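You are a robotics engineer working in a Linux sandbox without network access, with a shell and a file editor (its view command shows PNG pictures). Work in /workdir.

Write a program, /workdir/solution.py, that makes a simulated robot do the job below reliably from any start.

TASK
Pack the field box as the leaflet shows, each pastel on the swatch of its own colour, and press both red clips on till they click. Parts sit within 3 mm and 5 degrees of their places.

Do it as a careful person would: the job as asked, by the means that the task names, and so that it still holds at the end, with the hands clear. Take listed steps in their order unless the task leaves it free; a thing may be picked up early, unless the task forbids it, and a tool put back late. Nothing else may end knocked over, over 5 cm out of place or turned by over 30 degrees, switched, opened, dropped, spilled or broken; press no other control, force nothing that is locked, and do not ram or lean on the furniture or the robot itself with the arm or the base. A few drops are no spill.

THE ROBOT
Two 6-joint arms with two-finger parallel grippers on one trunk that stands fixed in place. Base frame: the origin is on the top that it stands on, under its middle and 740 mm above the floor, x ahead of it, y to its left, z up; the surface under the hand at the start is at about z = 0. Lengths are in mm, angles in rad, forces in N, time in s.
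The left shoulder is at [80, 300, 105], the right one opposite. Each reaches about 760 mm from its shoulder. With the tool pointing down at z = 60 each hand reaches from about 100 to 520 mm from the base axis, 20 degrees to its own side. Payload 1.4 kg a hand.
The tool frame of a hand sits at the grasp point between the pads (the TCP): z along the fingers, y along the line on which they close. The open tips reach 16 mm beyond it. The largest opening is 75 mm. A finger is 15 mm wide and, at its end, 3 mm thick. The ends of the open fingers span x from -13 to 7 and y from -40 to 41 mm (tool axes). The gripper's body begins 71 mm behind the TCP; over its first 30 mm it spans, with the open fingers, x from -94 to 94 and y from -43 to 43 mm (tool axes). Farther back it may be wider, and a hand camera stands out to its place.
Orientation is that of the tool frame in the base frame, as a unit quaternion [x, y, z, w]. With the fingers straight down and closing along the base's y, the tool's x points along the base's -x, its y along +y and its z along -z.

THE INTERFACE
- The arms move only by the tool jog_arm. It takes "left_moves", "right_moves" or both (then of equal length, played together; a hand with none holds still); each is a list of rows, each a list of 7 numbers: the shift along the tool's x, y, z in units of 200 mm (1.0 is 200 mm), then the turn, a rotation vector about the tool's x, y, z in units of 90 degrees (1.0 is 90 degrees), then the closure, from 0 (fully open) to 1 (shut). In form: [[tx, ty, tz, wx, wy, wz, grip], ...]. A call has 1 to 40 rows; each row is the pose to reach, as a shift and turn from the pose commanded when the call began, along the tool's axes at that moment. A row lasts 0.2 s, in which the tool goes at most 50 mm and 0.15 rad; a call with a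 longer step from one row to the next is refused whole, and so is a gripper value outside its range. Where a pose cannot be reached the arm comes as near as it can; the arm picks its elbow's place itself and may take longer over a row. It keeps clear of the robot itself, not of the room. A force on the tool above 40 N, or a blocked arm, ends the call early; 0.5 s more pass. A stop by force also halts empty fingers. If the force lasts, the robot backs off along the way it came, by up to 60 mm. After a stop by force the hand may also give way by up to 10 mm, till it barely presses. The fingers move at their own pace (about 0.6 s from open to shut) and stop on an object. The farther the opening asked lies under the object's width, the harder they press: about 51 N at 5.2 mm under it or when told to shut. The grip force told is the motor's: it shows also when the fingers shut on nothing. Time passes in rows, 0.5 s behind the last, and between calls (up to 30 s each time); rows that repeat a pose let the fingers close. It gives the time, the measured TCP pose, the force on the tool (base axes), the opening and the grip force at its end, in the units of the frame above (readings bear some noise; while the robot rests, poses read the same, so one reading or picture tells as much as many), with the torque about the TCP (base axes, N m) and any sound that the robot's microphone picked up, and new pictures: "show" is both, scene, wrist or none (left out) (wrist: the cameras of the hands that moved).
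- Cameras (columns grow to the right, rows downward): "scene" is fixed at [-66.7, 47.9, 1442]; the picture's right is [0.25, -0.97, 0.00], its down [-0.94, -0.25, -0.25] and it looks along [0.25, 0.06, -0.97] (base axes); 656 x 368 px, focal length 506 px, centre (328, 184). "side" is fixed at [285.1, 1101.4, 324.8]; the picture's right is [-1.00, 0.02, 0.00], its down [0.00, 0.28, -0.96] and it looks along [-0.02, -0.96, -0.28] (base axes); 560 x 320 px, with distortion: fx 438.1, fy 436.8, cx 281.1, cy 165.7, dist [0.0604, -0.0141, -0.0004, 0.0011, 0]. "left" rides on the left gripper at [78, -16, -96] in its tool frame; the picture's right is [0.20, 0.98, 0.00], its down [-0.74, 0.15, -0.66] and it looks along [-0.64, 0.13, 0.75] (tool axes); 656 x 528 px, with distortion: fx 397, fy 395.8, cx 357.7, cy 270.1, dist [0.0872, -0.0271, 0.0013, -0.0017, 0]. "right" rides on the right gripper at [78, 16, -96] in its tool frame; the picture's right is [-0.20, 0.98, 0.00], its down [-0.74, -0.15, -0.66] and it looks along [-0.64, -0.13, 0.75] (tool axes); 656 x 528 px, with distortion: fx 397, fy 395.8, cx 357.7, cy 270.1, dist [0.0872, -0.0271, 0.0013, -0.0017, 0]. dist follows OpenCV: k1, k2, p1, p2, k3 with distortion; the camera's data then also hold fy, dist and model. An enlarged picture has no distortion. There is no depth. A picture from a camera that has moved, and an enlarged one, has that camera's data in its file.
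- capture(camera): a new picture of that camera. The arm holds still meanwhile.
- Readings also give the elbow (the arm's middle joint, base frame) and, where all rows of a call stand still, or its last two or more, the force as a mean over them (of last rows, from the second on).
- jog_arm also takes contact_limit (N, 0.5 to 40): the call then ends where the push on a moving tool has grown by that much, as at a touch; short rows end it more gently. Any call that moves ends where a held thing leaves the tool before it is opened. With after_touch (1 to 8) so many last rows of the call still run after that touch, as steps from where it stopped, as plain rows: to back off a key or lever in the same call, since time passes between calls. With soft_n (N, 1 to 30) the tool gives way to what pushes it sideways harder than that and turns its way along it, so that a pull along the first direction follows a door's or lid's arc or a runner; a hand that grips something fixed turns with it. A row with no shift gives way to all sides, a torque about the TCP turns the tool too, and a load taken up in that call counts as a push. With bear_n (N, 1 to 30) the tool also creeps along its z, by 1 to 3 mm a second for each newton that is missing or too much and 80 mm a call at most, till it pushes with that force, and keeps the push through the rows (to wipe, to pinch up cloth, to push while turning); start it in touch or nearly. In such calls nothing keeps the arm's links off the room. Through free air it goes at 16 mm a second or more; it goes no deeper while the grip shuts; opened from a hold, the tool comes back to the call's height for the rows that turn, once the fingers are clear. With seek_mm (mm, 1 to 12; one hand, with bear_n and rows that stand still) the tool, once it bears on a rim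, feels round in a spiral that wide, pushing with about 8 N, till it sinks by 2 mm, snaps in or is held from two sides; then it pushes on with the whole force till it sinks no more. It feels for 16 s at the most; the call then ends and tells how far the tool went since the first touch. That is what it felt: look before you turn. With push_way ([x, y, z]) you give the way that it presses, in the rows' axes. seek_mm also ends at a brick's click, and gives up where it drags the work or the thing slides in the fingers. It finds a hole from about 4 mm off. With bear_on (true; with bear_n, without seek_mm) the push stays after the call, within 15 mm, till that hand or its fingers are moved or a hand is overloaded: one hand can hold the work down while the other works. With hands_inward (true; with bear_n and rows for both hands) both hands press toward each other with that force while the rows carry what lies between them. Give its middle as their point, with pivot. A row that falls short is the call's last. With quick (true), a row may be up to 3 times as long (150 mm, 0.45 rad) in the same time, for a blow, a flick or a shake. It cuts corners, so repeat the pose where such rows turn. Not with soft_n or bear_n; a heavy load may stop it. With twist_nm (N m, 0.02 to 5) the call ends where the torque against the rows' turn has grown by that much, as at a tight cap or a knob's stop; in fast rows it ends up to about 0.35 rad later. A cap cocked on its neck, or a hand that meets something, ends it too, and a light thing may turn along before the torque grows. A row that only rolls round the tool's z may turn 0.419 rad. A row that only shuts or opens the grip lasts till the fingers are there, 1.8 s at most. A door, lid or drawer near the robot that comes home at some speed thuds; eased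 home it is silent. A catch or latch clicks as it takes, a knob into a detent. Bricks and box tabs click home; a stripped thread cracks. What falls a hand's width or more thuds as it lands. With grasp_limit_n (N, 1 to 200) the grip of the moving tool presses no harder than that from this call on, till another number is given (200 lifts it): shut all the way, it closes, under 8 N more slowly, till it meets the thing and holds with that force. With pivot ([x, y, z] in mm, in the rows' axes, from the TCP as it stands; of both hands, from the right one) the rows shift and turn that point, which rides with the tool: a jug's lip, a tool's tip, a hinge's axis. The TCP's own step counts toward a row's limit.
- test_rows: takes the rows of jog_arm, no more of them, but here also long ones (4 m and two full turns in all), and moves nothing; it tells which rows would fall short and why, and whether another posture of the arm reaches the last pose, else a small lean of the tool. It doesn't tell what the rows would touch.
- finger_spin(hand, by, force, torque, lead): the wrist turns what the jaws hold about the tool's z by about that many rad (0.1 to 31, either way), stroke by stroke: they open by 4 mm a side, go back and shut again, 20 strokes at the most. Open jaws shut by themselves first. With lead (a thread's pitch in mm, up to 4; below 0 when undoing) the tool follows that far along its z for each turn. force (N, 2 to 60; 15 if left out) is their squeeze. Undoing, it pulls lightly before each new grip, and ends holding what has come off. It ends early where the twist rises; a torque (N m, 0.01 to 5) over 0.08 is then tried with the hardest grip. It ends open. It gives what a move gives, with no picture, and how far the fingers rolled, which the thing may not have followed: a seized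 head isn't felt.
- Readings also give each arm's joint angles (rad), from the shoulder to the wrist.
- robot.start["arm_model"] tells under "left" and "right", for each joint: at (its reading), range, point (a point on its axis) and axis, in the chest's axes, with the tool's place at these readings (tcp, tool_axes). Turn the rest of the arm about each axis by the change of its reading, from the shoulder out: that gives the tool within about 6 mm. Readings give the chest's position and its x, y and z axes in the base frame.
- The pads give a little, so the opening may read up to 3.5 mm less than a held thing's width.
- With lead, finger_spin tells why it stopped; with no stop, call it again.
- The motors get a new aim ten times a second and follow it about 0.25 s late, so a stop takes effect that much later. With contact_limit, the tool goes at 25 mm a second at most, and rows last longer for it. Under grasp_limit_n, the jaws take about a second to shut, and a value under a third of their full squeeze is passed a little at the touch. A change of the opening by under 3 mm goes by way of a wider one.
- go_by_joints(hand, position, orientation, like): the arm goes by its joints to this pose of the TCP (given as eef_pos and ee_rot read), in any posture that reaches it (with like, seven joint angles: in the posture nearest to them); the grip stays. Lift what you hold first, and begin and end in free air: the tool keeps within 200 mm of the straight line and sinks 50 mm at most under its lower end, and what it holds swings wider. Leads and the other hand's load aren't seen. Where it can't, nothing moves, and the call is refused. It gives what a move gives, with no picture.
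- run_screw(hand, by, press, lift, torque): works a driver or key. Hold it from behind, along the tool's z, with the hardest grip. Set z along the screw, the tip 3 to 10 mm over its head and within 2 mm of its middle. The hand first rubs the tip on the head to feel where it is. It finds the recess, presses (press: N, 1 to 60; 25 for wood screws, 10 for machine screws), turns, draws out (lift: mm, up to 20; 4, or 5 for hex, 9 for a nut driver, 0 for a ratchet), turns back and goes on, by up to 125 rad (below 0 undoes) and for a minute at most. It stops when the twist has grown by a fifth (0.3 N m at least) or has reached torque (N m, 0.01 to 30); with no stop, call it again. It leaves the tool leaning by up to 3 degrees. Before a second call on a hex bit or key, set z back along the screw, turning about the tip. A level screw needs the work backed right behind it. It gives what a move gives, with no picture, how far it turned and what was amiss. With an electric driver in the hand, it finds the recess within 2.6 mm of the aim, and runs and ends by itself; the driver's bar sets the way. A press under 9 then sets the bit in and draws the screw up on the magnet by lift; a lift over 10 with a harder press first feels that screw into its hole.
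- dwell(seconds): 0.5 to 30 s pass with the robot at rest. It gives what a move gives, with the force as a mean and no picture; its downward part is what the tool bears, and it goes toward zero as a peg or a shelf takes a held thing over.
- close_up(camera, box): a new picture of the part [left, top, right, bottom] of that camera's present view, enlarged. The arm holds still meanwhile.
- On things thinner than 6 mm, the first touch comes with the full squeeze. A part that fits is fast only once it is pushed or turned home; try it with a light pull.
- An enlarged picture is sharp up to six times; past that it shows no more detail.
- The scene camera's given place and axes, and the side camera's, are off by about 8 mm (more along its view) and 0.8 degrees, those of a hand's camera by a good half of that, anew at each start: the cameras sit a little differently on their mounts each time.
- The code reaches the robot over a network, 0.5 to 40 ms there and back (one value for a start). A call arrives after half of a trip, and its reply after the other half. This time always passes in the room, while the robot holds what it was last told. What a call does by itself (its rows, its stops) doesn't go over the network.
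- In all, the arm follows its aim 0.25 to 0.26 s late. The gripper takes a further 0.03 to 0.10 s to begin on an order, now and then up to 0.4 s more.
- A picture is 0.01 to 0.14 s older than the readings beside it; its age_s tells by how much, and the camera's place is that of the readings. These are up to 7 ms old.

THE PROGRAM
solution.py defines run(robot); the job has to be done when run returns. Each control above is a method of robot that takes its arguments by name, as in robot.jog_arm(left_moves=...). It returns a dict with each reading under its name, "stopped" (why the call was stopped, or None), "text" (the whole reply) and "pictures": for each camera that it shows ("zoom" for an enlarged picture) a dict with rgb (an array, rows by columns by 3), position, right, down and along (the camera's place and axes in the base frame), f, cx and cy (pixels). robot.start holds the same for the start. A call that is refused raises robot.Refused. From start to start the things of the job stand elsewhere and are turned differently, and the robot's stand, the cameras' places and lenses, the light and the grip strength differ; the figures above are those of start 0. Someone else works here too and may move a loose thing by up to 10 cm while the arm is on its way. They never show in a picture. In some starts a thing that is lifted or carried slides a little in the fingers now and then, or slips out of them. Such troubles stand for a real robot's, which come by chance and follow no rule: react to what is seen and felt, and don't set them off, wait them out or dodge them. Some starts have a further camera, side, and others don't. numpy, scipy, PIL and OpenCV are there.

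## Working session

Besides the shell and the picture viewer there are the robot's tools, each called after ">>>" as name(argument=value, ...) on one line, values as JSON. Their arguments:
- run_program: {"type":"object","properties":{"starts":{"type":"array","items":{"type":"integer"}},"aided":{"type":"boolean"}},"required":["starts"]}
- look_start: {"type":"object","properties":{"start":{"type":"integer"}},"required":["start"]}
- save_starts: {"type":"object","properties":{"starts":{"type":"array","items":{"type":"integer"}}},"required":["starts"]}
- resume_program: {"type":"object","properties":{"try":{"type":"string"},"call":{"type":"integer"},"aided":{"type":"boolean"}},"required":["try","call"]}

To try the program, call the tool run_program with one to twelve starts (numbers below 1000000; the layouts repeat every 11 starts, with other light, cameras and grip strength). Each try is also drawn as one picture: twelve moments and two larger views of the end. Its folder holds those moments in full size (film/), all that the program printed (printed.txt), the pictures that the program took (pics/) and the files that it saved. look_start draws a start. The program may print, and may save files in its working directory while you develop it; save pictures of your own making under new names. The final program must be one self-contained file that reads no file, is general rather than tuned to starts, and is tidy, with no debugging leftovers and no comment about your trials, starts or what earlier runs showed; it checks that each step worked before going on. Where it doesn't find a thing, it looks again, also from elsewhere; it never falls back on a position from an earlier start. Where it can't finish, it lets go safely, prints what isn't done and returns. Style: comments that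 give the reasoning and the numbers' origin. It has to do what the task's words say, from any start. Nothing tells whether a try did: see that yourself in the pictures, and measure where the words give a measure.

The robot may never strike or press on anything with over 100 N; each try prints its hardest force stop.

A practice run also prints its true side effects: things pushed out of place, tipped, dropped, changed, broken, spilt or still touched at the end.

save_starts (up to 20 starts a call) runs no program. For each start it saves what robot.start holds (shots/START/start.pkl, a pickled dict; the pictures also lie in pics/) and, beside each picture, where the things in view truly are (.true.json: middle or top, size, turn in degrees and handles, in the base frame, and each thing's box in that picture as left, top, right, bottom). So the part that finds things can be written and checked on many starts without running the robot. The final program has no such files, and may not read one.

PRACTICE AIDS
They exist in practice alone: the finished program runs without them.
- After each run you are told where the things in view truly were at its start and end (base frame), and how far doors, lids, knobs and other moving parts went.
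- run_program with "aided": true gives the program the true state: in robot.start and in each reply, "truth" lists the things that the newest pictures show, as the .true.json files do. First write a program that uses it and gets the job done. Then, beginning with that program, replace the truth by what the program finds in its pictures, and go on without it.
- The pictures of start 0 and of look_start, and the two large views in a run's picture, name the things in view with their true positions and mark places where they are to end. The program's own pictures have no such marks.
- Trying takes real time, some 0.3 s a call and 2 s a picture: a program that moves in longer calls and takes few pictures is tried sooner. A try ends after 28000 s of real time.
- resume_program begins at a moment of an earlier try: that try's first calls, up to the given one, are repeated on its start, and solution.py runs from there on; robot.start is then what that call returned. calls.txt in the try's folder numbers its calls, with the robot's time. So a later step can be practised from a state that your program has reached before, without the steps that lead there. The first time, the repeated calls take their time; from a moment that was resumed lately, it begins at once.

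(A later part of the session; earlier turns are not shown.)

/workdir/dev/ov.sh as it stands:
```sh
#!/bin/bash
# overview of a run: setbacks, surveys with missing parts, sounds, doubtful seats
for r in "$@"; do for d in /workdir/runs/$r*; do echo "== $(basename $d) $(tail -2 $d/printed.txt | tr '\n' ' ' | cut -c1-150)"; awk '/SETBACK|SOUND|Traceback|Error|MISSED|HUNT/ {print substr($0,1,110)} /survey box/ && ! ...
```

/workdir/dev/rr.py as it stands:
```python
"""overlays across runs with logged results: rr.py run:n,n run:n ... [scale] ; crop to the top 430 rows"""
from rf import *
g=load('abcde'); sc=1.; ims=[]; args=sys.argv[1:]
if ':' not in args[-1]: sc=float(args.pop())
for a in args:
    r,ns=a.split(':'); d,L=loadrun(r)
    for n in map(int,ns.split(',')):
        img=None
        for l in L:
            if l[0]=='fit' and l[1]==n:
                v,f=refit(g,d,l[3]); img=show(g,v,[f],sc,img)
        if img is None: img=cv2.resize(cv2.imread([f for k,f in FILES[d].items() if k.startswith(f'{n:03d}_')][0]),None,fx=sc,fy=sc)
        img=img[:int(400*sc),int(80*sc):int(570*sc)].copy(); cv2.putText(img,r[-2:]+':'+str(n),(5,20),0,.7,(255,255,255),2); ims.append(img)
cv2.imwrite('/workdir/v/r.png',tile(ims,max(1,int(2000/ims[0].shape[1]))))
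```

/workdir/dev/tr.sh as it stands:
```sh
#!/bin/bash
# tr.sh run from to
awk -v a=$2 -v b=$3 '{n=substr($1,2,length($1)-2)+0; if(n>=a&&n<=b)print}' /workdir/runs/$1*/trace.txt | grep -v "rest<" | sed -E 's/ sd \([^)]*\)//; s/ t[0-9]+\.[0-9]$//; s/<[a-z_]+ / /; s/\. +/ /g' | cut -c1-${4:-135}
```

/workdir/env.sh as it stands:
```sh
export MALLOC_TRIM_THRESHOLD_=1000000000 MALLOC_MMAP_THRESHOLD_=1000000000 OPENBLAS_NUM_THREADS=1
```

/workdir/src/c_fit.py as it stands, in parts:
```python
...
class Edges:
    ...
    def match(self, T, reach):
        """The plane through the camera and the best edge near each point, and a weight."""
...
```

>>> run_program(starts=[94,95,97,98,99,100,102,103,104,107,134,145])

```text
start 94: the program ran to its end; ended at 1112 s after 399 calls; force stops 0; side effects: none; picture: runs/037_start94/film.png
truly, at the start (base frame, mm): field box middle [297.0, 200.0, 28.0], turned -90.0 degrees; chunky pastel middle [383.0, 10.0, 17.0], turned -139.0 degrees; chunky pastel middle [494.0, -4.0, 17.0], turned -84.0 degrees; chunky pastel middle [620.0, -113.0, 9.0], turned -81.0 degrees; chunky pastel middle [452.0, -198.0, 17.0], turned -108.0 degrees; chunky pastel middle [281.0, -14.0, 17.0], turned -109.0 degrees; chunky pastel middle [375.0, -100.0, 17.0], turned 78.0 degrees; chunky pastel middle [281.0, -114.0, 17.0], turned 54.0 degrees; chunky pastel middle [157.0, 106.0, 9.0], turned -122.0 degrees; chunky pastel middle [478.0, 77.0, 17.0], turned -133.0 degrees; chunky pastel middle [126.0, 2.0, 9.0], turned 27.0 degrees; chunky pastel middle [110.0, -128.0, 9.0], turned -143.0 degrees; chunky pastel middle [221.0, -9.0, 17.0], turned 26.0 degrees; foam-lined cover middle [190.0, 473.0, 21.0], turned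 -78.0 degrees; foam-lined cover middle [355.0, 450.0, 22.0], turned 0.0 degrees; foam-lined cover middle [463.0, 450.0, 22.0], turned 0.0 degrees
truly, at the end (base frame, mm): field box middle [297.0, 200.0, 28.0], turned -90.0 degrees; chunky pastel middle [314.0, 292.0, 29.0], turned -89.0 degrees; chunky pastel middle [281.0, 291.0, 29.0], turned -91.0 degrees; chunky pastel middle [247.0, 291.0, 29.0], turned -91.0 degrees; chunky pastel middle [346.0, 199.0, 29.0], turned -91.0 degrees; chunky pastel middle [314.0, 199.0, 29.0], turned 90.0 degrees; chunky pastel middle [280.0, 199.0, 29.0], turned 89.0 degrees; chunky pastel middle [248.0, 199.0, 29.0], turned 90.0 degrees; chunky pastel middle [347.0, 107.0, 29.0], turned -91.0 degrees; chunky pastel middle [313.0, 107.0, 29.0], turned -90.0 degrees; chunky pastel middle [281.0, 107.0, 29.0], turned -90.0 degrees; chunky pastel middle [248.0, 109.0, 29.0], turned 90.0 degrees; foam-lined cover middle [297.0, 199.0, 51.0], turned 90.0 degrees; foam-lined cover middle [297.0, 292.0, 51.0], turned 90.0 degrees; foam-lined cover middle [297.0, 107.0, 51.0], turned -90.0 degrees; divider middle [297.0, 246.0, 32.0], turned -90.0 degrees
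All is packed, and both clips have clicked.
calls 399 real 1382 cpu 126

start 95: the program ran to its end; ended at 1135 s after 419 calls; force stops 0; side effects: none; picture: runs/037_start95/film.png
truly, at the start (base frame, mm): field box middle [297.0, 200.0, 28.0], turned -90.0 degrees; chunky pastel middle [291.0, -2.0, 17.0], turned -23.0 degrees; chunky pastel middle [477.0, 9.0, 17.0], turned -90.0 degrees; chunky pastel middle [495.0, 98.0, 17.0], turned 145.0 degrees; chunky pastel middle [110.0, 73.0, 9.0], turned -106.0 degrees; chunky pastel middle [572.0, -89.0, 9.0], turned 114.0 degrees; chunky pastel middle [401.0, -53.0, 17.0], turned 67.0 degrees; chunky pastel middle [318.0, -74.0, 17.0], turned -35.0 degrees; chunky pastel middle [484.0, 159.0, 17.0], turned -156.0 degrees; chunky pastel middle [244.0, -135.0, 17.0], turned -46.0 degrees; chunky pastel middle [95.0, -6.0, 9.0], turned -22.0 degrees; chunky pastel middle [488.0, -161.0, 17.0], turned -92.0 degrees; chunky pastel middle [118.0, 168.0, 9.0], turned -63.0 degrees; foam-lined cover middle [168.0, 454.0, 19.0], turned 14.0 degrees; foam-lined cover middle [355.0, 450.0, 22.0], turned 0.0 degrees; foam-lined cover middle [463.0, 450.0, 22.0], turned 0.0 degrees
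truly, at the end (base frame, mm): field box middle [297.0, 200.0, 28.0], turned -90.0 degrees; chunky pastel middle [347.0, 291.0, 29.0], turned -91.0 degrees; chunky pastel middle [313.0, 291.0, 29.0], turned -91.0 degrees; chunky pastel middle [280.0, 292.0, 29.0], turned -91.0 degrees; chunky pastel middle [247.0, 291.0, 29.0], turned -90.0 degrees; chunky pastel middle [347.0, 199.0, 29.0], turned 89.0 degrees; chunky pastel middle [314.0, 199.0, 29.0], turned 89.0 degrees; chunky pastel middle [281.0, 200.0, 29.0], turned -91.0 degrees; chunky pastel middle [248.0, 200.0, 29.0], turned 89.0 degrees; chunky pastel middle [346.0, 107.0, 29.0], turned -90.0 degrees; chunky pastel middle [313.0, 107.0, 29.0], turned -91.0 degrees; chunky pastel middle [282.0, 108.0, 29.0], turned 90.0 degrees; chunky pastel middle [248.0, 108.0, 29.0], turned -90.0 degrees; foam-lined cover middle [296.0, 291.0, 51.0], turned 90.0 degrees; foam-lined cover middle [296.0, 200.0, 51.0], turned 90.0 degrees; foam-lined cover middle [298.0, 107.0, 51.0], turned -90.0 degrees
All is packed, and both clips have clicked.
calls 419 real 1458 cpu 125

start 97: the program ran to its end; ended at 1229 s after 472 calls; force stops 0; side effects: none; picture: runs/037_start97/film.png
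truly, at the start (base frame, mm): field box middle [297.0, 200.0, 28.0], turned -90.0 degrees; chunky pastel middle [393.0, -10.0, 17.0], turned 156.0 degrees; chunky pastel middle [485.0, 157.0, 17.0], turned -164.0 degrees; chunky pastel middle [145.0, 190.0, 9.0], turned -58.0 degrees; chunky pastel middle [126.0, -85.0, 9.0], turned 172.0 degrees; chunky pastel middle [521.0, -156.0, 14.0], turned 166.0 degrees; chunky pastel middle [450.0, -38.0, 17.0], turned 92.0 degrees; chunky pastel middle [307.0, -35.0, 17.0], turned 9.0 degrees; chunky pastel middle [563.0, -89.0, 9.0], turned -37.0 degrees; chunky pastel middle [105.0, 73.0, 9.0], turned 75.0 degrees; chunky pastel middle [450.0, -198.0, 17.0], turned -113.0 degrees; chunky pastel middle [479.0, 59.0, 17.0], turned -58.0 degrees; chunky pastel middle [166.0, -28.0, 9.0], turned 144.0 degrees; foam-lined cover middle [189.0, 494.0, 21.0], turned -56.0 degrees; foam-lined cover middle [355.0, 450.0, 22.0], turned 0.0 degrees; foam-lined cover middle [463.0, 450.0, 22.0], turned 0.0 degrees
truly, at the end (base frame, mm): field box middle [297.0, 200.0, 28.0], turned -90.0 degrees; chunky pastel middle [347.0, 291.0, 29.0], turned 89.0 degrees; chunky pastel middle [313.0, 291.0, 29.0], turned -91.0 degrees; chunky pastel middle [281.0, 292.0, 29.0], turned -90.0 degrees; chunky pastel middle [247.0, 291.0, 29.0], turned 89.0 degrees; chunky pastel middle [347.0, 199.0, 29.0], turned -91.0 degrees; chunky pastel middle [314.0, 199.0, 29.0], turned -91.0 degrees; chunky pastel middle [280.0, 199.0, 29.0], turned 89.0 degrees; chunky pastel middle [247.0, 199.0, 29.0], turned -91.0 degrees; chunky pastel middle [314.0, 108.0, 29.0], turned -90.0 degrees; chunky pastel middle [280.0, 107.0, 29.0], turned -91.0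 degrees; chunky pastel middle [247.0, 107.0, 29.0], turned 91.0 degrees; foam-lined cover middle [298.0, 107.0, 51.0], turned -90.0 degrees; foam-lined cover middle [297.0, 292.0, 51.0], turned 90.0 degrees; foam-lined cover middle [297.0, 201.0, 51.0], turned -90.0 degrees; divider middle [298.0, 154.0, 32.0], turned -90.0 degrees
Setback: the purple pastel is not where it was
Setback: the left arm was stopped: stopped in row 4 (left hand): the held thing left the tool; the commanded pose is now the measured one
Setback: the left arm was stopped: stopped in row 20 (left hand): the held thing left the tool; the commanded pose is now the measured one
All is packed, and both clips have clicked.
calls 472 real 1514 cpu 158

start 98: the program ran to its end; ended at 1084 s after 397 calls; force stops 0; side effects: none; picture: runs/037_start98/film.png
truly, at the start (base frame, mm): field box middle [297.0, 200.0, 28.0], turned -90.0 degrees; chunky pastel middle [494.0, 220.0, 17.0], turned -172.0 degrees; chunky pastel middle [454.0, -55.0, 17.0], turned -43.0 degrees; chunky pastel middle [485.0, 151.0, 17.0], turned -133.0 degrees; chunky pastel middle [477.0, 57.0, 17.0], turned -131.0 degrees; chunky pastel middle [227.0, -7.0, 17.0], turned 85.0 degrees; chunky pastel middle [381.0, -88.0, 17.0], turned 41.0 degrees; chunky pastel middle [467.0, -168.0, 17.0], turned -170.0 degrees; chunky pastel middle [108.0, 2.0, 9.0], turned 85.0 degrees; chunky pastel middle [136.0, 102.0, 9.0], turned 64.0 degrees; chunky pastel middle [346.0, -29.0, 17.0], turned 13.0 degrees; chunky pastel middle [138.0, -64.0, 9.0], turned 23.0 degrees; chunky pastel middle [177.0, -126.0, 13.0], turned -139.0 degrees; foam-lined cover middle [172.0, 488.0, 20.0], turned 90.0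 degrees; foam-lined cover middle [355.0, 450.0, 22.0], turned 0.0 degrees; foam-lined cover middle [463.0, 450.0, 22.0], turned 0.0 degrees
truly, at the end (base frame, mm): field box middle [297.0, 200.0, 28.0], turned -90.0 degrees; chunky pastel middle [347.0, 292.0, 29.0], turned 91.0 degrees; chunky pastel middle [281.0, 292.0, 29.0], turned -91.0 degrees; chunky pastel middle [248.0, 292.0, 29.0], turned 90.0 degrees; chunky pastel middle [347.0, 199.0, 29.0], turned 89.0 degrees; chunky pastel middle [313.0, 199.0, 29.0], turned 90.0 degrees; chunky pastel middle [280.0, 199.0, 29.0], turned -91.0 degrees; chunky pastel middle [248.0, 199.0, 29.0], turned 89.0 degrees; chunky pastel middle [347.0, 109.0, 29.0], turned 90.0 degrees; chunky pastel middle [314.0, 107.0, 29.0], turned -90.0 degrees; chunky pastel middle [280.0, 107.0, 29.0], turned 90.0 degrees; chunky pastel middle [248.0, 109.0, 29.0], turned 90.0 degrees; foam-lined cover middle [297.0, 292.0, 51.0], turned 90.0 degrees; foam-lined cover middle [298.0, 201.0, 51.0], turned 90.0 degrees; foam-lined cover middle [297.0, 107.0, 51.0], turned -90.0 degrees; divider middle [297.0, 246.0, 32.0], turned 90.0 degrees
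All is packed, and both clips have clicked.
calls 397 real 1365 cpu 127

start 99: the program ran to its end; ended at 1117 s after 411 calls; force stops 0; side effects: none; picture: runs/037_start99/film.png
truly, at the start (base frame, mm): field box middle [297.0, 200.0, 28.0], turned -90.0 degrees; chunky pastel middle [101.0, 142.0, 9.0], turned -115.0 degrees; chunky pastel middle [529.0, -118.0, 13.0], turned -141.0 degrees; chunky pastel middle [68.0, -122.0, 9.0], turned -10.0 degrees; chunky pastel middle [438.0, -190.0, 17.0], turned 169.0 degrees; chunky pastel middle [343.0, 14.0, 17.0], turned 66.0 degrees; chunky pastel middle [348.0, -70.0, 17.0], turned 179.0 degrees; chunky pastel middle [462.0, -120.0, 17.0], turned -45.0 degrees; chunky pastel middle [260.0, -95.0, 17.0], turned 122.0 degrees; chunky pastel middle [454.0, -13.0, 17.0], turned -41.0 degrees; chunky pastel middle [133.0, 61.0, 9.0], turned 129.0 degrees; chunky pastel middle [491.0, 101.0, 17.0], turned -64.0 degrees; chunky pastel middle [153.0, -61.0, 9.0], turned -86.0 degrees; foam-lined cover middle [183.0, 495.0, 21.0], turned -44.0 degrees; foam-lined cover middle [355.0, 450.0, 22.0], turned 0.0 degrees; foam-lined cover middle [463.0, 450.0, 22.0], turned 0.0 degrees
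truly, at the end (base frame, mm): field box middle [297.0, 200.0, 28.0], turned -90.0 degrees; chunky pastel middle [313.0, 291.0, 29.0], turned -91.0 degrees; chunky pastel middle [280.0, 291.0, 29.0], turned -91.0 degrees; chunky pastel middle [248.0, 292.0, 29.0], turned -91.0 degrees; chunky pastel middle [314.0, 199.0, 29.0], turned 89.0 degrees; chunky pastel middle [281.0, 199.0, 29.0], turned -91.0 degrees; chunky pastel middle [248.0, 199.0, 29.0], turned 90.0 degrees; chunky pastel middle [347.0, 107.0, 29.0], turned -91.0 degrees; chunky pastel middle [280.0, 107.0, 29.0], turned -90.0 degrees; foam-lined cover middle [298.0, 291.0, 51.0], turned 89.0 degrees; foam-lined cover middle [297.0, 108.0, 51.0], turned -90.0 degrees; foam-lined cover middle [296.0, 200.0, 51.0], turned 90.0 degrees; divider middle [297.0, 246.0, 32.0], turned 90.0 degrees; divider middle [296.0, 154.0, 32.0], turned 90.0 degrees; spring clip middle [297.0, 154.0, 49.0], turned 90.0 degrees; spring clip middle [297.0, 246.0, 49.0], turned 90.0 degrees
All is packed, and both clips have clicked.
calls 411 real 1383 cpu 118

start 100: the program ran to its end; ended at 1058 s after 381 calls; force stops 0; side effects: none; picture: runs/037_start100/film.png
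truly, at the start (base frame, mm): field box middle [297.0, 200.0, 28.0], turned -90.0 degrees; chunky pastel middle [116.0, 53.0, 9.0], turned 161.0 degrees; chunky pastel middle [655.0, -69.0, 9.0], turned -120.0 degrees; chunky pastel middle [313.0, -8.0, 17.0], turned -93.0 degrees; chunky pastel middle [494.0, 24.0, 17.0], turned 133.0 degrees; chunky pastel middle [475.0, 120.0, 17.0], turned 69.0 degrees; chunky pastel middle [369.0, 22.0, 17.0], turned -6.0 degrees; chunky pastel middle [168.0, -40.0, 9.0], turned -97.0 degrees; chunky pastel middle [177.0, 167.0, 9.0], turned 105.0 degrees; chunky pastel middle [266.0, -1.0, 17.0], turned 64.0 degrees; chunky pastel middle [239.0, -77.0, 17.0], turned -81.0 degrees; chunky pastel middle [576.0, -61.0, 9.0], turned -17.0 degrees; chunky pastel middle [194.0, -145.0, 16.0], turned -146.0 degrees; foam-lined cover middle [177.0, 455.0, 20.0], turned -131.0 degrees; foam-lined cover middle [355.0, 450.0, 22.0], turned 0.0 degrees; foam-lined cover middle [463.0, 450.0, 22.0], turned 0.0 degrees
truly, at the end (base frame, mm): field box middle [297.0, 200.0, 28.0], turned -90.0 degrees; chunky pastel middle [347.0, 291.0, 29.0], turned 89.0 degrees; chunky pastel middle [313.0, 291.0, 29.0], turned -90.0 degrees; chunky pastel middle [280.0, 291.0, 29.0], turned -91.0 degrees; chunky pastel middle [246.0, 291.0, 29.0], turned 90.0 degrees; chunky pastel middle [347.0, 200.0, 29.0], turned 89.0 degrees; chunky pastel middle [314.0, 199.0, 29.0], turned -90.0 degrees; chunky pastel middle [281.0, 199.0, 29.0], turned -91.0 degrees; chunky pastel middle [248.0, 200.0, 29.0], turned 90.0 degrees; chunky pastel middle [347.0, 107.0, 29.0], turned 89.0 degrees; chunky pastel middle [313.0, 107.0, 29.0], turned -91.0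 degrees; chunky pastel middle [247.0, 108.0, 29.0], turned 89.0 degrees; foam-lined cover middle [297.0, 201.0, 51.0], turned -90.0 degrees; foam-lined cover middle [296.0, 292.0, 51.0], turned 90.0 degrees; foam-lined cover middle [296.0, 107.0, 51.0], turned -90.0 degrees; divider middle [296.0, 154.0, 32.0], turned -90.0 degrees
All is packed, and both clips have clicked.
calls 381 real 1348 cpu 124

start 102: the program ran to its end; ended at 1138 s after 430 calls; force stops 0; side effects: none; picture: runs/037_start102/film.png
truly, at the start (base frame, mm): field box middle [297.0, 200.0, 28.0], turned -90.0 degrees; chunky pastel middle [350.0, -90.0, 17.0], turned 35.0 degrees; chunky pastel middle [177.0, 10.0, 8.0], turned 88.0 degrees; chunky pastel middle [93.0, 147.0, 9.0], turned -78.0 degrees; chunky pastel middle [435.0, -156.0, 17.0], turned -3.0 degrees; chunky pastel middle [348.0, 19.0, 17.0], turned 150.0 degrees; chunky pastel middle [442.0, -100.0, 17.0], turned -100.0 degrees; chunky pastel middle [481.0, 84.0, 17.0], turned -148.0 degrees; chunky pastel middle [319.0, -142.0, 17.0], turned 1.0 degrees; chunky pastel middle [510.0, -28.0, 17.0], turned -96.0 degrees; chunky pastel middle [148.0, 163.0, 9.0], turned 77.0 degrees; chunky pastel middle [451.0, -8.0, 17.0], turned 94.0 degrees; chunky pastel middle [183.0, -86.0, 14.0], turned -154.0 degrees; foam-lined cover middle [176.0, 476.0, 20.0], turned 13.0 degrees; foam-lined cover middle [355.0, 450.0, 22.0], turned 0.0 degrees; foam-lined cover middle [463.0, 450.0, 22.0], turned 0.0 degrees
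truly, at the end (base frame, mm): field box middle [297.0, 200.0, 28.0], turned -90.0 degrees; chunky pastel middle [345.0, 291.0, 29.0], turned 90.0 degrees; chunky pastel middle [313.0, 291.0, 28.0], turned 90.0 degrees; chunky pastel middle [281.0, 291.0, 29.0], turned -90.0 degrees; chunky pastel middle [247.0, 292.0, 29.0], turned -90.0 degrees; chunky pastel middle [313.0, 199.0, 29.0], turned -90.0 degrees; chunky pastel middle [281.0, 199.0, 29.0], turned 90.0 degrees; chunky pastel middle [248.0, 201.0, 29.0], turned 90.0 degrees; chunky pastel middle [347.0, 107.0, 28.0], turned -90.0 degrees; chunky pastel middle [314.0, 107.0, 29.0], turned 90.0 degrees; chunky pastel middle [247.0, 107.0, 29.0], turned -90.0 degrees; foam-lined cover middle [297.0, 108.0, 51.0], turned -90.0 degrees; foam-lined cover middle [297.0, 291.0, 51.0], turned 90.0 degrees; foam-lined cover middle [298.0, 199.0, 51.0], turned 90.0 degrees; divider middle [296.0, 154.0, 32.0], turned -90.0 degrees; divider middle [296.0, 246.0, 32.0], turned 90.0 degrees
Setback: the fingers missed the white pastel
All is packed, and both clips have clicked.
calls 430 real 1394 cpu 130

start 103: the program ran to its end; ended at 1172 s after 442 calls; force stops 0; side effects: none; picture: runs/037_start103/film.png
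truly, at the start (base frame, mm): field box middle [297.0, 200.0, 28.0], turned -90.0 degrees; chunky pastel middle [240.0, -107.0, 17.0], turned -164.0 degrees; chunky pastel middle [409.0, 252.0, 17.0], turned -92.0 degrees; chunky pastel middle [114.0, 131.0, 9.0], turned -18.0 degrees; chunky pastel middle [150.0, -80.0, 9.0], turned -65.0 degrees; chunky pastel middle [332.0, -85.0, 17.0], turned -157.0 degrees; chunky pastel middle [603.0, -93.0, 9.0], turned 68.0 degrees; chunky pastel middle [457.0, -1.0, 17.0], turned -25.0 degrees; chunky pastel middle [69.0, -139.0, 9.0], turned -128.0 degrees; chunky pastel middle [248.0, 24.0, 17.0], turned -159.0 degrees; chunky pastel middle [87.0, 51.0, 9.0], turned 150.0 degrees; chunky pastel middle [491.0, 257.0, 17.0], turned 154.0 degrees; chunky pastel middle [450.0, -220.0, 13.0], turned -135.0 degrees; foam-lined cover middle [247.0, 450.0, 22.0], turned 0.0 degrees; foam-lined cover middle [355.0, 450.0, 22.0], turned 0.0 degrees; foam-lined cover middle [463.0, 450.0, 22.0], turned 0.0 degrees
truly, at the end (base frame, mm): field box middle [297.0, 200.0, 28.0], turned -90.0 degrees; chunky pastel middle [281.0, 292.0, 29.0], turned -90.0 degrees; chunky pastel middle [247.0, 293.0, 29.0], turned 88.0 degrees; chunky pastel middle [313.0, 199.0, 29.0], turned 90.0 degrees; chunky pastel middle [247.0, 199.0, 29.0], turned -91.0 degrees; chunky pastel middle [347.0, 107.0, 29.0], turned -91.0 degrees; chunky pastel middle [313.0, 107.0, 29.0], turned 90.0 degrees; chunky pastel middle [281.0, 107.0, 29.0], turned 90.0 degrees; chunky pastel middle [248.0, 107.0, 29.0], turned -90.0 degrees; foam-lined cover middle [296.0, 292.0, 51.0], turned 90.0 degrees; foam-lined cover middle [296.0, 200.0, 51.0], turned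 90.0 degrees; foam-lined cover middle [297.0, 108.0, 51.0], turned -90.0 degrees; divider middle [298.0, 246.0, 32.0], turned 90.0 degrees; divider middle [297.0, 154.0, 32.0], turned 90.0 degrees; spring clip middle [297.0, 154.0, 49.0], turned 90.0 degrees; spring clip middle [297.0, 246.0, 49.0], turned -90.0 degrees
Setback: the left arm was stopped: stopped in row 9 (left hand): the held thing left the tool; the commanded pose is now the measured one
All is packed, and both clips have clicked.
calls 442 real 1454 cpu 131

start 104: the program ran to its end; ended at 1120 s after 407 calls; force stops 0; side effects: none; picture: runs/037_start104/film.png
truly, at the start (base frame, mm): field box middle [297.0, 200.0, 28.0], turned -90.0 degrees; chunky pastel middle [43.0, 119.0, 9.0], turned 89.0 degrees; chunky pastel middle [457.0, -8.0, 17.0], turned -90.0 degrees; chunky pastel middle [342.0, -90.0, 17.0], turned -48.0 degrees; chunky pastel middle [90.0, -114.0, 9.0], turned 127.0 degrees; chunky pastel middle [605.0, -55.0, 9.0], turned 9.0 degrees; chunky pastel middle [280.0, -31.0, 17.0], turned -51.0 degrees; chunky pastel middle [201.0, -13.0, 17.0], turned -24.0 degrees; chunky pastel middle [445.0, -178.0, 17.0], turned 52.0 degrees; chunky pastel middle [529.0, -101.0, 13.0], turned 176.0 degrees; chunky pastel middle [488.0, 72.0, 17.0], turned 76.0 degrees; chunky pastel middle [468.0, 148.0, 17.0], turned 96.0 degrees; chunky pastel middle [110.0, 154.0, 9.0], turned 129.0 degrees; foam-lined cover middle [162.0, 469.0, 20.0], turned -61.0 degrees; foam-lined cover middle [355.0, 450.0, 22.0], turned 0.0 degrees; foam-lined cover middle [463.0, 450.0, 22.0], turned 0.0 degrees
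truly, at the end (base frame, mm): field box middle [297.0, 200.0, 28.0], turned -90.0 degrees; chunky pastel middle [347.0, 292.0, 29.0], turned -90.0 degrees; chunky pastel middle [314.0, 291.0, 29.0], turned -90.0 degrees; chunky pastel middle [247.0, 291.0, 29.0], turned 89.0 degrees; chunky pastel middle [347.0, 200.0, 29.0], turned -90.0 degrees; chunky pastel middle [313.0, 199.0, 29.0], turned -91.0 degrees; chunky pastel middle [281.0, 199.0, 29.0], turned -91.0 degrees; chunky pastel middle [247.0, 200.0, 29.0], turned -91.0 degrees; chunky pastel middle [347.0, 108.0, 29.0], turned -90.0 degrees; chunky pastel middle [313.0, 107.0, 29.0], turned -92.0 degrees; chunky pastel middle [247.0, 108.0, 29.0], turned 91.0 degrees; foam-lined cover middle [296.0, 200.0, 51.0], turned 90.0 degrees; foam-lined cover middle [296.0, 292.0, 51.0], turned 90.0 degrees; foam-lined cover middle [297.0, 108.0, 51.0], turned -90.0 degrees; divider middle [296.0, 153.0, 32.0], turned -90.0 degrees; divider middle [297.0, 246.0, 32.0], turned 90.0 degrees
Setback: the white pastel is not where it was
All is packed, and both clips have clicked.
calls 407 real 1382 cpu 129

start 107: the program ran to its end; ended at 1215 s after 430 calls; force stops 0; side effects: none; picture: runs/037_start107/film.png
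truly, at the start (base frame, mm): field box middle [297.0, 200.0, 28.0], turned -90.0 degrees; chunky pastel middle [413.0, -194.0, 17.0], turned 87.0 degrees; chunky pastel middle [595.0, -106.0, 9.0], turned -109.0 degrees; chunky pastel middle [219.0, -25.0, 17.0], turned -166.0 degrees; chunky pastel middle [471.0, -92.0, 17.0], turned 148.0 degrees; chunky pastel middle [166.0, -121.0, 9.0], turned 15.0 degrees; chunky pastel middle [366.0, -3.0, 17.0], turned -58.0 degrees; chunky pastel middle [459.0, -6.0, 17.0], turned -7.0 degrees; chunky pastel middle [35.0, -149.0, 9.0], turned 170.0 degrees; chunky pastel middle [464.0, -148.0, 17.0], turned -22.0 degrees; chunky pastel middle [302.0, -93.0, 17.0], turned -5.0 degrees; chunky pastel middle [140.0, 216.0, 9.0], turned -38.0 degrees; chunky pastel middle [74.0, 75.0, 9.0], turned 168.0 degrees; foam-lined cover middle [228.0, 585.0, 22.0], turned 159.0 degrees; foam-lined cover middle [355.0, 450.0, 22.0], turned 0.0 degrees; foam-lined cover middle [463.0, 450.0, 22.0], turned 0.0 degrees
truly, at the end (base frame, mm): field box middle [297.0, 200.0, 28.0], turned -90.0 degrees; chunky pastel middle [347.0, 291.0, 29.0], turned 90.0 degrees; chunky pastel middle [314.0, 291.0, 29.0], turned -91.0 degrees; chunky pastel middle [281.0, 291.0, 29.0], turned -90.0 degrees; chunky pastel middle [248.0, 291.0, 29.0], turned 90.0 degrees; chunky pastel middle [347.0, 200.0, 29.0], turned -90.0 degrees; chunky pastel middle [314.0, 199.0, 29.0], turned -91.0 degrees; chunky pastel middle [281.0, 199.0, 29.0], turned -90.0 degrees; chunky pastel middle [248.0, 199.0, 29.0], turned 90.0 degrees; chunky pastel middle [347.0, 108.0, 29.0], turned 90.0 degrees; chunky pastel middle [313.0, 107.0, 29.0], turned -90.0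 degrees; chunky pastel middle [281.0, 109.0, 29.0], turned -90.0 degrees; chunky pastel middle [248.0, 108.0, 29.0], turned 90.0 degrees; foam-lined cover middle [297.0, 200.0, 51.0], turned -90.0 degrees; foam-lined cover middle [297.0, 292.0, 51.0], turned 90.0 degrees; foam-lined cover middle [296.0, 107.0, 51.0], turned -90.0 degrees
All is packed, and both clips have clicked.
calls 430 real 1435 cpu 125

start 134: the program ran to its end; ended at 1657 s after 577 calls; force stops 0; side effects: none; picture: runs/037_start134/film.png
truly, at the start (base frame, mm): field box middle [239.0, 104.0, 33.0], turned 176.0 degrees; chunky pastel middle [400.0, 111.0, 17.0], turned -94.0 degrees; chunky pastel middle [457.0, -8.0, 17.0], turned -90.0 degrees; chunky pastel middle [553.0, -50.0, 9.0], turned -180.0 degrees; chunky pastel middle [179.0, -132.0, 9.0], turned 79.0 degrees; chunky pastel middle [491.0, 199.0, 17.0], turned -57.0 degrees; chunky pastel middle [330.0, -9.0, 17.0], turned 80.0 degrees; chunky pastel middle [500.0, 36.0, 17.0], turned 105.0 degrees; chunky pastel middle [488.0, -176.0, 17.0], turned 143.0 degrees; chunky pastel middle [256.0, -13.0, 17.0], turned 48.0 degrees; chunky pastel middle [377.0, -72.0, 17.0], turned -169.0 degrees; chunky pastel middle [288.0, -95.0, 17.0], turned -67.0 degrees; chunky pastel middle [473.0, -102.0, 17.0], turned -150.0 degrees; foam-lined cover middle [332.0, 281.0, 22.0], turned 90.0 degrees; foam-lined cover middle [355.0, 450.0, 22.0], turned 0.0 degrees; foam-lined cover middle [463.0, 450.0, 22.0], turned 0.0 degrees
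truly, at the end (base frame, mm): field box middle [237.0, 98.0, 27.0], turned 173.0 degrees; chunky pastel middle [327.0, 71.0, 28.0], turned 172.0 degrees; chunky pastel middle [331.0, 103.0, 28.0], turned -7.0 degrees; chunky pastel middle [334.0, 136.0, 28.0], turned 172.0 degrees; chunky pastel middle [231.0, 49.0, 27.0], turned -8.0 degrees; chunky pastel middle [235.0, 81.0, 27.0], turned 172.0 degrees; chunky pastel middle [239.0, 114.0, 27.0], turned -7.0 degrees; chunky pastel middle [139.0, 60.0, 26.0], turned 172.0 degrees; chunky pastel middle [143.0, 93.0, 26.0], turned 173.0 degrees; chunky pastel middle [148.0, 126.0, 26.0], turned 174.0 degrees; chunky pastel middle [151.0, 159.0, 26.0], turned 174.0 degrees; foam-lined cover middle [145.0, 108.0, 48.0], turned -7.0 degrees; foam-lined cover middle [327.0, 86.0, 51.0], turned -7.0 degrees; foam-lined cover middle [236.0, 97.0, 50.0], turned -7.0 degrees; divider middle [282.0, 93.0, 31.0], turned -7.0 degrees; divider middle [191.0, 103.0, 29.0], turned -7.0 degrees
Setback: the right hand does not see the box or its own fingers
Setback: the right hand does not see the box or its own fingers
Setback: the red pastel is not where it was
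All is packed, and both clips have clicked.
calls 577 real 1984 cpu 278

start 145: the program ran to its end; ended at 1293 s after 441 calls; force stops 0; side effects: none; picture: runs/037_start145/film.png
truly, at the start (base frame, mm): field box middle [239.0, 104.0, 33.0], turned 176.0 degrees; chunky pastel middle [400.0, 111.0, 17.0], turned -94.0 degrees; chunky pastel middle [457.0, -8.0, 17.0], turned -90.0 degrees; chunky pastel middle [553.0, -50.0, 9.0], turned -180.0 degrees; chunky pastel middle [179.0, -132.0, 9.0], turned 79.0 degrees; chunky pastel middle [491.0, 199.0, 17.0], turned -57.0 degrees; chunky pastel middle [330.0, -9.0, 17.0], turned 80.0 degrees; chunky pastel middle [500.0, 36.0, 17.0], turned 105.0 degrees; chunky pastel middle [488.0, -176.0, 17.0], turned 143.0 degrees; chunky pastel middle [256.0, -13.0, 17.0], turned 48.0 degrees; chunky pastel middle [377.0, -72.0, 17.0], turned -169.0 degrees; chunky pastel middle [288.0, -95.0, 17.0], turned -67.0 degrees; chunky pastel middle [473.0, -102.0, 17.0], turned -150.0 degrees; foam-lined cover middle [332.0, 281.0, 22.0], turned 90.0 degrees; foam-lined cover middle [355.0, 450.0, 22.0], turned 0.0 degrees; foam-lined cover middle [463.0, 450.0, 22.0], turned 0.0 degrees
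truly, at the end (base frame, mm): field box middle [235.0, 97.0, 27.0], turned 172.0 degrees; chunky pastel middle [328.0, 100.0, 28.0], turned -9.0 degrees; chunky pastel middle [334.0, 133.0, 28.0], turned 171.0 degrees; chunky pastel middle [229.0, 47.0, 27.0], turned -8.0 degrees; chunky pastel middle [237.0, 112.0, 27.0], turned -8.0 degrees; chunky pastel middle [243.0, 145.0, 27.0], turned -8.0 degrees; chunky pastel middle [142.0, 93.0, 26.0], turned 172.0 degrees; chunky pastel middle [147.0, 127.0, 26.0], turned 172.0 degrees; foam-lined cover middle [235.0, 97.0, 50.0], turned -8.0 degrees; foam-lined cover middle [325.0, 84.0, 51.0], turned -8.0 degrees; foam-lined cover middle [143.0, 110.0, 48.0], turned -8.0 degrees; divider middle [281.0, 91.0, 31.0], turned -8.0 degrees; divider middle [190.0, 104.0, 29.0], turned -8.0 degrees; spring clip middle [280.0, 90.0, 48.0], turned -8.0 degrees; spring clip middle [189.0, 103.0, 47.0], turned -8.0 degrees; purple duster middle [353.0, -568.0, 19.0]
All is packed, and both clips have clicked.
calls 441 real 1536 cpu 175
```

```bash
cd /workdir/dev; . ../env.sh; ./ov.sh 037 2>/dev/null | cut -c1-130; ./tr.sh 037_start134 1 160 190 | grep -v "res " | grep "calibrate\|SETBACK\|survey\|CHOOSE" | cut -c1-140
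```

```text
== 037_start100 All is packed, and both clips have clicked. calls 381 real 1348 cpu 124 
[224] MISSED brown pastel 0.2 6.6
[227] MISSED brown pastel 2.2 7.4
== 037_start102 All is packed, and both clips have clicked. calls 430 real 1394 cpu 130 
[218] MISSED green pastel 2.0 8.1
[273] SETBACK the fingers missed the white pastel
== 037_start103 All is packed, and both clips have clicked. calls 442 real 1454 cpu 131 
[281] MISSED white pastel 1.3 5.8
[283] MISSED white pastel 1.6 6.0
[285] MISSED white pastel 1.4 5.9
[353] SETBACK the left arm was stopped: stopped in row 9 (left hand): the held thing left the tool; the comman
== 037_start104 All is packed, and both clips have clicked. calls 407 real 1382 cpu 129 
[271] SETBACK the white pastel is not where it was
== 037_start107 All is packed, and both clips have clicked. calls 430 real 1435 cpu 125 
== 037_start134 All is packed, and both clips have clicked. calls 577 real 1984 cpu 278 
[29] SETBACK the right hand does not see the box or its own fingers
[60] SETBACK the right hand does not see the box or its own fingers
[195] MISSED divider 1 2.6 25.5
[199] MISSED divider 1 2.8 26.5
[204] MISSED divider 1 3.0 23.6
[270] SETBACK the red pastel is not where it was
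[398] MISSED green pastel 4.4 10.8
[401] MISSED green pastel 4.0 10.5
== 037_start145 All is packed, and both clips have clicked. calls 441 real 1536 cpu 175 
== 037_start94 All is packed, and both clips have clicked. calls 399 real 1382 cpu 126 
[374] SOUND pop
== 037_start95 All is packed, and both clips have clicked. calls 419 real 1458 cpu 125 
[245] MISSED grey pastel 2.8 11.9
[277] MISSED white pastel 1.0 5.7
[281] MISSED white pastel 1.4 5.2
[283] MISSED white pastel 2.5 9.1
== 037_start97 All is packed, and both clips have clicked. calls 472 real 1514 cpu 158 
[149] SETBACK the purple pastel is not where it was
[209] SETBACK the left arm was stopped: stopped in row 4 (left hand): the held thing left the tool; the comman
[223] survey box [302.7 196.2   7.7] -90.3 missing ['teal pastel']
[223] HUNT teal pastel
[225] HUNT found [317. 198.  22.] [  2.   1. -90.]
[262] SETBACK the left arm was stopped: stopped in row 20 (left hand): the held thing left the tool; the comma
[276] survey box [302.8 195.5   8.3] -90.3 missing ['green pastel']
[276] HUNT green pastel
[278] HUNT found [336. 103.  32.] [  -1.   -1. -128.]
[394] SEATED cover 2 2.1
== 037_start98 All is packed, and both clips have clicked. calls 397 real 1365 cpu 127 
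== 037_start99 All is packed, and both clips have clicked. calls 411 real 1383 cpu 118 
[13] survey box [218.4 113.2   0 ] -5.2 missing ['divider 1', 'divider 2', 'pink pastel', 'red pastel', 'orange pastel', 'yellow pastel', 'p
[15] l calibrate n43 at [218 193 150.] err (-0.5 -0.5 -0.4 | 0.0 0.1 0.0) F [-1 0 1.] w75.2 t32
[15]   fit calibrate sup 0.78 n1694 d (1.1 -1.8 3.3 | -0.6 -0.7 -0.4)
[16] l calibrate n21 at [140 121 106.] err (0.5 0.5 0.6 | 0.0 0.1 0.1) F [-0 0 -0.] w75.2 t38
[16]   fit calibrate sup 0.84 n1538 d (-1.2 -0.1 -0.1 | -0.4 1.0 0.7)
[18] l calibrate n19 at [214 198 137.] err (-0.2 0.2 -0.5 | -0.1 -0.1 -0.1) F [ 0 -0 -0.] w75.2 t47
[18]   fit calibrate sup 0.86 n1001 d (-2.4 1.7 -2.9 | 0.1 2.2 -0.1)
[19] l calibrate n19 at [148 116 104.] err (0.2 -0.8 0.4 | -0.1 -0.3 -0.0) F [ 0 0 -0.] w75.2 t53
[19]   fit calibrate sup 0.83 n1512 d (0.3 0.1 1.5 | -0.6 -0.2 0.1)
[20] l calibrate n21 at [226 37 138.] err (-0.5 -0.1 -0.4 | 0.2 0.1 0.2) F [-0 0 -1.] w75.2 t60
[20]   fit calibrate sup 0.82 n1286 d (-1.0 -0.2 -1.6 | -1.2 -0.2 0.2)
[23] r calibrate n32 at [235 -52 150.] err (0.2 0.2 -0.4 | -0.1 0.1 -0.1) F [1 0 0.] w75.3 t76
[23]   fit calibrate sup 0.33 n1337 d (0.7 -3.7 1.1 | -0.8 0.9 1.1)
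[25] r calibrate n25 at [  75 -132 149.] err (0.9 0.0 -0.7 | -0.2 -0.2 0.1) F [ 1 -0 1.] w75.3 t84
[25]   fit calibrate sup 0.34 n864 d (9.5 7.9 5.8 | 0.3 -0.1 0.6)
[27] r calibrate n25 at [154 107 150.] err (-0.5 -0.2 0.4 | 0.1 0.2 -0.0) F [ 0 -1 0.] w75.3 t94
[27]   fit calibrate sup 0.22 n223 d (0.5 -1.3 6.3 | -1.2 0.9 0.6)
[29] r calibrate n24 at [ 153 -133 150.] err (-1.0 -0.2 0.0 | 0.2 0.1 -0.1) F [-0 -0 0.] w75.3 t102
[29]   fit calibrate sup 0.73 n1493 d (0.6 0.6 0.9 | -2.0 0.2 0.2)
[29] SETBACK the right hand does not see the box or its own fingers
[38] survey box [219 112.6  -2.5] 174.8 missing []
[47] survey box [219 112.6  -2.5] 174.8 missing []
[49] l calibrate n43 at [220 193 150.] err (0.6 0.0 0.1 | -0.2 -0.3 -0.1) F [ 1 -1 -0.] w75.2 t142
[49]   fit calibrate sup 0.81 n1692 d (-0.4 1.4 0.1 | 1.9 1.0 0.5)
[50] l calibrate n21 at [138 121 109.] err (-0.1 0.3 -0.3 | 0.2 0.1 -0.0) F [0 1 0.] w75.2 t149
[50]   fit calibrate sup 0.85 n1498 d (0.8 0.1 1.4 | -1.0 -0.4 0.1)
[51] l calibrate n17 at [222 115 145.] err (0.1 -0.2 0.0 | -0.0 0.0 0.1) F [-0 -1 -1.] w75.2 t155
[51]   fit calibrate sup 0.75 n1453 d (-0.6 0.7 2.5 | -0.2 -0.8 0.1)
[52] l calibrate n18 at [141 112 112.] err (-0.4 -0.3 0.8 | -0.1 -0.0 -0.1) F [ 0 1 -1.] w75.2 t161
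[52]   fit calibrate sup 0.86 n1546 d (0.2 -0.2 -1.0 | -1.6 0.7 -0.3)
[53] l calibrate n21 at [221 33 147.] err (0.9 0.5 -0.6 | 0.1 -0.0 0.1) F [-0 0 0.] w75.2 t167
[53]   fit calibrate sup 0.81 n1270 d (-0.8 -0.5 -0.6 | 0.3 -0.7 -0.3)
[56] r calibrate n32 at [237 -57 149.] err (0.0 -0.3 -0.6 | -0.2 -0.0 0.1) F [ 0 -1 -0.] w75.3 t183
[56]   fit calibrate sup 0.21 n1448 d (-1.9 -3.1 1.3 | -0.1 0.1 -2.8)
[57] r calibrate n19 at [157 103 150.] err (0.5 0.1 0.2 | 0.1 0.0 -0.1) F [ 0 -1 0.] w75.3 t190
[57]   fit calibrate sup 0.28 n208 d (-0.7 2.7 1.8 | -4.1 -1.3 -1.9)
[59] r calibrate n23 at [ 157 -136 150.] err (0.1 0.5 0.1 | 0.0 -0.1 0.0) F [-0 -1 -0.] w75.3 t198
[59]   fit calibrate sup 0.28 n1299 d (1.5 8.0 4.0 | -1.3 0.2 -0.0)
[60] r calibrate n22 at [317 23 150.] err (0.6 -0.6 0.2 | 0.1 -0.1 -0.1) F [-0 -0 -1.] w75.3 t205
[60]   fit calibrate sup 0.72 n1468 d (-4.5 4.2 5.1 | -0.8 -0.2 -0.2)
[60] SETBACK the right hand does not see the box or its own fingers
[70] survey box [217.4 113.7   6.1] 174.9 missing []
[79] survey box [217.4 113.7   5.4] 174.9 missing []
[81] l calibrate n43 at [217 194 150.] err (-0.1 0.2 -0.0 | -0.0 -0.1 0.2) F [ 1 -1 0.] w75.2 t253
[81]   fit calibrate sup 0.80 n1697 d (0.3 -1.6 2.5 | -0.7 -0.5 -0.4)
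[82] l calibrate n21 at [136 121 116.] err (0.1 0.5 -0.2 | 0.3 0.1 -0.2) F [-0 1 -1.] w75.2 t260
[82]   fit calibrate sup 0.88 n1483 d (-0.3 -0.6 0.3 | 0.9 -0.2 -0.1)
[83] l calibrate n17 at [219 115 153.] err (-0.2 -0.7 0.7 | -0.2 -0.1 -0.0) F [0 1 1.] w75.2 t266
[83]   fit calibrate sup 0.77 n1461 d (-0.1 1.2 1.1 | 0.1 -0.1 -0.1)
[84] l calibrate n18 at [139 114 116.] err (-0.3 0.1 -1.2 | 0.3 0.1 0.1) F [-0 1 -0.] w75.2 t272
[84]   fit calibrate sup 0.86 n1560 d (-0.2 -0.5 0.7 | -1.2 -0.4 0.6)
[85] l calibrate n22 at [220 35 154.] err (0.5 0.4 1.3 | -0.2 -0.0 -0.1) F [-0 0 1.] w75.2 t278
[85]   fit calibrate sup 0.81 n1272 d (-0.3 -0.1 -0.3 | -0.1 0.2 -0.0)
[88] r calibrate n32 at [237 -58 150.] err (0.1 -0.4 0.4 | -0.3 0.2 -0.1) F [ 1 -0 0.] w75.3 t294
[88]   fit calibrate sup 0.34 n1290 d (1.4 -1.3 1.2 | 1.2 1.8 -0.8)
[89] r calibrate n19 at [156 102 150.] err (-1.1 -0.5 0.1 | -0.0 0.2 -0.0) F [-1 -1 -1.] w75.3 t300
[89]   fit calibrate sup 0.30 n229 d (1.7 -2.1 5.5 | 1.3 0.4 0.8)
[91] r calibrate n23 at [ 157 -137 150.] err (-0.1 0.2 0.2 | 0.3 -0.0 0.3) F [ 1 0 -1.] w75.3 t309
[91]   fit calibrate sup 0.69 n1523 d (-1.1 3.2 1.7 | -2.6 0.1 1.7)
[92] r calibrate n22 at [319 18 137.] err (0.1 0.4 -0.8 | -0.1 -0.1 -0.1) F [-0 -2 -1.] w75.3 t316
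[92]   fit calibrate sup 0.73 n1457 d (-3.2 4.3 4.1 | -0.4 -0.9 0.7)
[104] survey box [235.9 101.8  15 ] 175.3 missing []
[105] CHOOSE teal pastel left at [325 -9 8.] side 0 slant 0 cost 0.0 open 31 room 7.9
[126] survey box [233.1  96.3   7.3] 172.7 missing []
[127] CHOOSE white pastel left at [252 -18 8.] side 0 slant 10 cost 0.7 open 31 room 6.3
[149] survey box [233.1  96.4   7.3] 172.7 missing []
[158] survey box [233.2  96.3   6.6] 172.6 missing []
[160] l calibrate n43 at [233 176 150.] err (-0.0 -0.2 -0.2 | -0.0 0.2 -0.1) F [ 0 -0 -0.] w74.6 t474
[160]   fit calibrate sup 0.82 n1737 d (-1.1 -2.0 1.7 | -1.1 0.0 0.2)
```

```bash
cd /workdir/dev; . ../env.sh; grep "offsets" ../runs/037_start134/trace.txt | cut -c1-170 | sed -n '5,7p;17,22p;28,40p'; python3 rr.py 037_start134:23,25,27,29,56,57,59,60; cat > t101.py <<'EOF'
import glob,re,numpy as np,collections
for d in sorted(glob.glob('/workdir/runs/03[1-9]*')):
    T=open(d+'/trace.txt').read().split('\n'); o=[]; arm=None
    for l in T:
        m=re.match(r'\[(\d+)\] ([lr]) calibrate',l)
        if m: arm=m[2]
        m=re.match(r'\[(\d+)\]\s+fit calibrate\S* sup (\S+) n(\d+)',l)
        if m and float(m[2])<=0.6: o.append('%s%s:%s(n%s)'%(arm,m[1],m[2],m[3]))
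    if o: print(d[-12:],int(d.split('start')[1])%11,' '.join(o))
EOF
python3 t101.py
```

```text
[20] offsets [ 0.2  1.3  0.6 -0.3  2.5 -2.1] [-0. -0. -0.  0.  0.  0.] box [234.4 107.6  12.8] [ -5.8   2.2 174.4]
[29] offsets [-1.1  1.   0.2  0.   1.9 -0.5] [-0.1  0.3  1.7 -0.2 -1.6  0.9] box [235.6 102.9   9.6] [ -5.3   3.2 174.6]
[49] offsets [-0.8  0.9  1.8  0.3  1.9 -0.6] [ 0. -0. -0. -0. -0. -0.] box [226.9 109.9   1.9] [ -2.4   1.6 175. ]
[85] offsets [-0.8  0.7  0.2 -0.2  1.8 -0.4] [ 0.  0. -0.  0. -0.  0.] box [237.  102.4  10.3] [ -5.6   3.9 174.9]
[91] offsets [-1.1  0.9  0.3 -0.3  1.8 -0.3] [ 0.2  1.4  0.4  0.8 -1.8  0.9] box [235.7 101.4   9.3] [ -5.4   3.6 174.6]
[92] offsets [-1.   1.1  0.2 -0.3  1.8 -0.2] [-0.2  1.4  0.5  0.7 -1.7  1.4] box [236.1 101.6   8.5] [ -5.3   3.4 174.8]
[93] offsets [-0.9  1.3  0.1 -0.3  1.8 -0.1] [ 0.2  1.4  0.4  0.5 -1.6  1.3] box [236.6 101.9   8.1] [ -5.1   3.3 175.1]
[93] offsets [-1.   1.3 -1.5  1.4  1.8 -0. ] [ 0.3  1.4 -1.2  2.  -1.6  1.3] box [236.  101.8  15.7] [ -5.2   3.3 175.1]
[160] offsets [-0.4  0.4  0.2  0.4  1.4 -0.3] [ 0. -0.  0.  0. -0.  0.] box [230.8  97.5   6.2] [  1.3   0.6 172.8]
[168] offsets [-0.8  1.1 -0.   0.1  1.8 -0.5] [ 0.2  1.7 -0.4  1.1 -1.5  0.8] box [232.9  97.8   4. ] [  0.6  -0.1 172.2]
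[169] offsets [-0.9  1.2 -0.   0.   1.8 -0.3] [ 0.1  1.5 -0.2  0.9 -1.4  1.1] box [232.7  96.9   3.5] [  0.7  -0.2 172.3]
[171] offsets [-0.9  1.3 -0.1  0.1  1.8 -0.2] [ 0.1  1.4  0.1  0.8 -1.4  1.1] box [232.5  96.4   3.5] [  0.7  -0.1 172.3]
[172] offsets [-0.9  1.3 -0.1  0.   1.8 -0.3] [ 0.1  1.4  0.1  0.8 -1.5  0.9] box [232.5  96.4   3.4] [  0.7  -0.2 172.3]
[172] offsets [-1.   1.1 -0.8  0.7  2.  -0.2] [ 0.1  1.3 -0.8  1.6 -1.8  1. ] box [233.7  96.1   7.9] [  0.1  -0.  172.3]
/034_start77 0 r25:0.58(n1118)
/034_start90 2 r25:0.45(n646)
037_start134 2 r23:0.33(n1337) r25:0.34(n864) r27:0.22(n223) r56:0.21(n1448) r57:0.28(n208) r59:0.28(n1299) r88:0.34(n1290) r89:0.30(n229)
```

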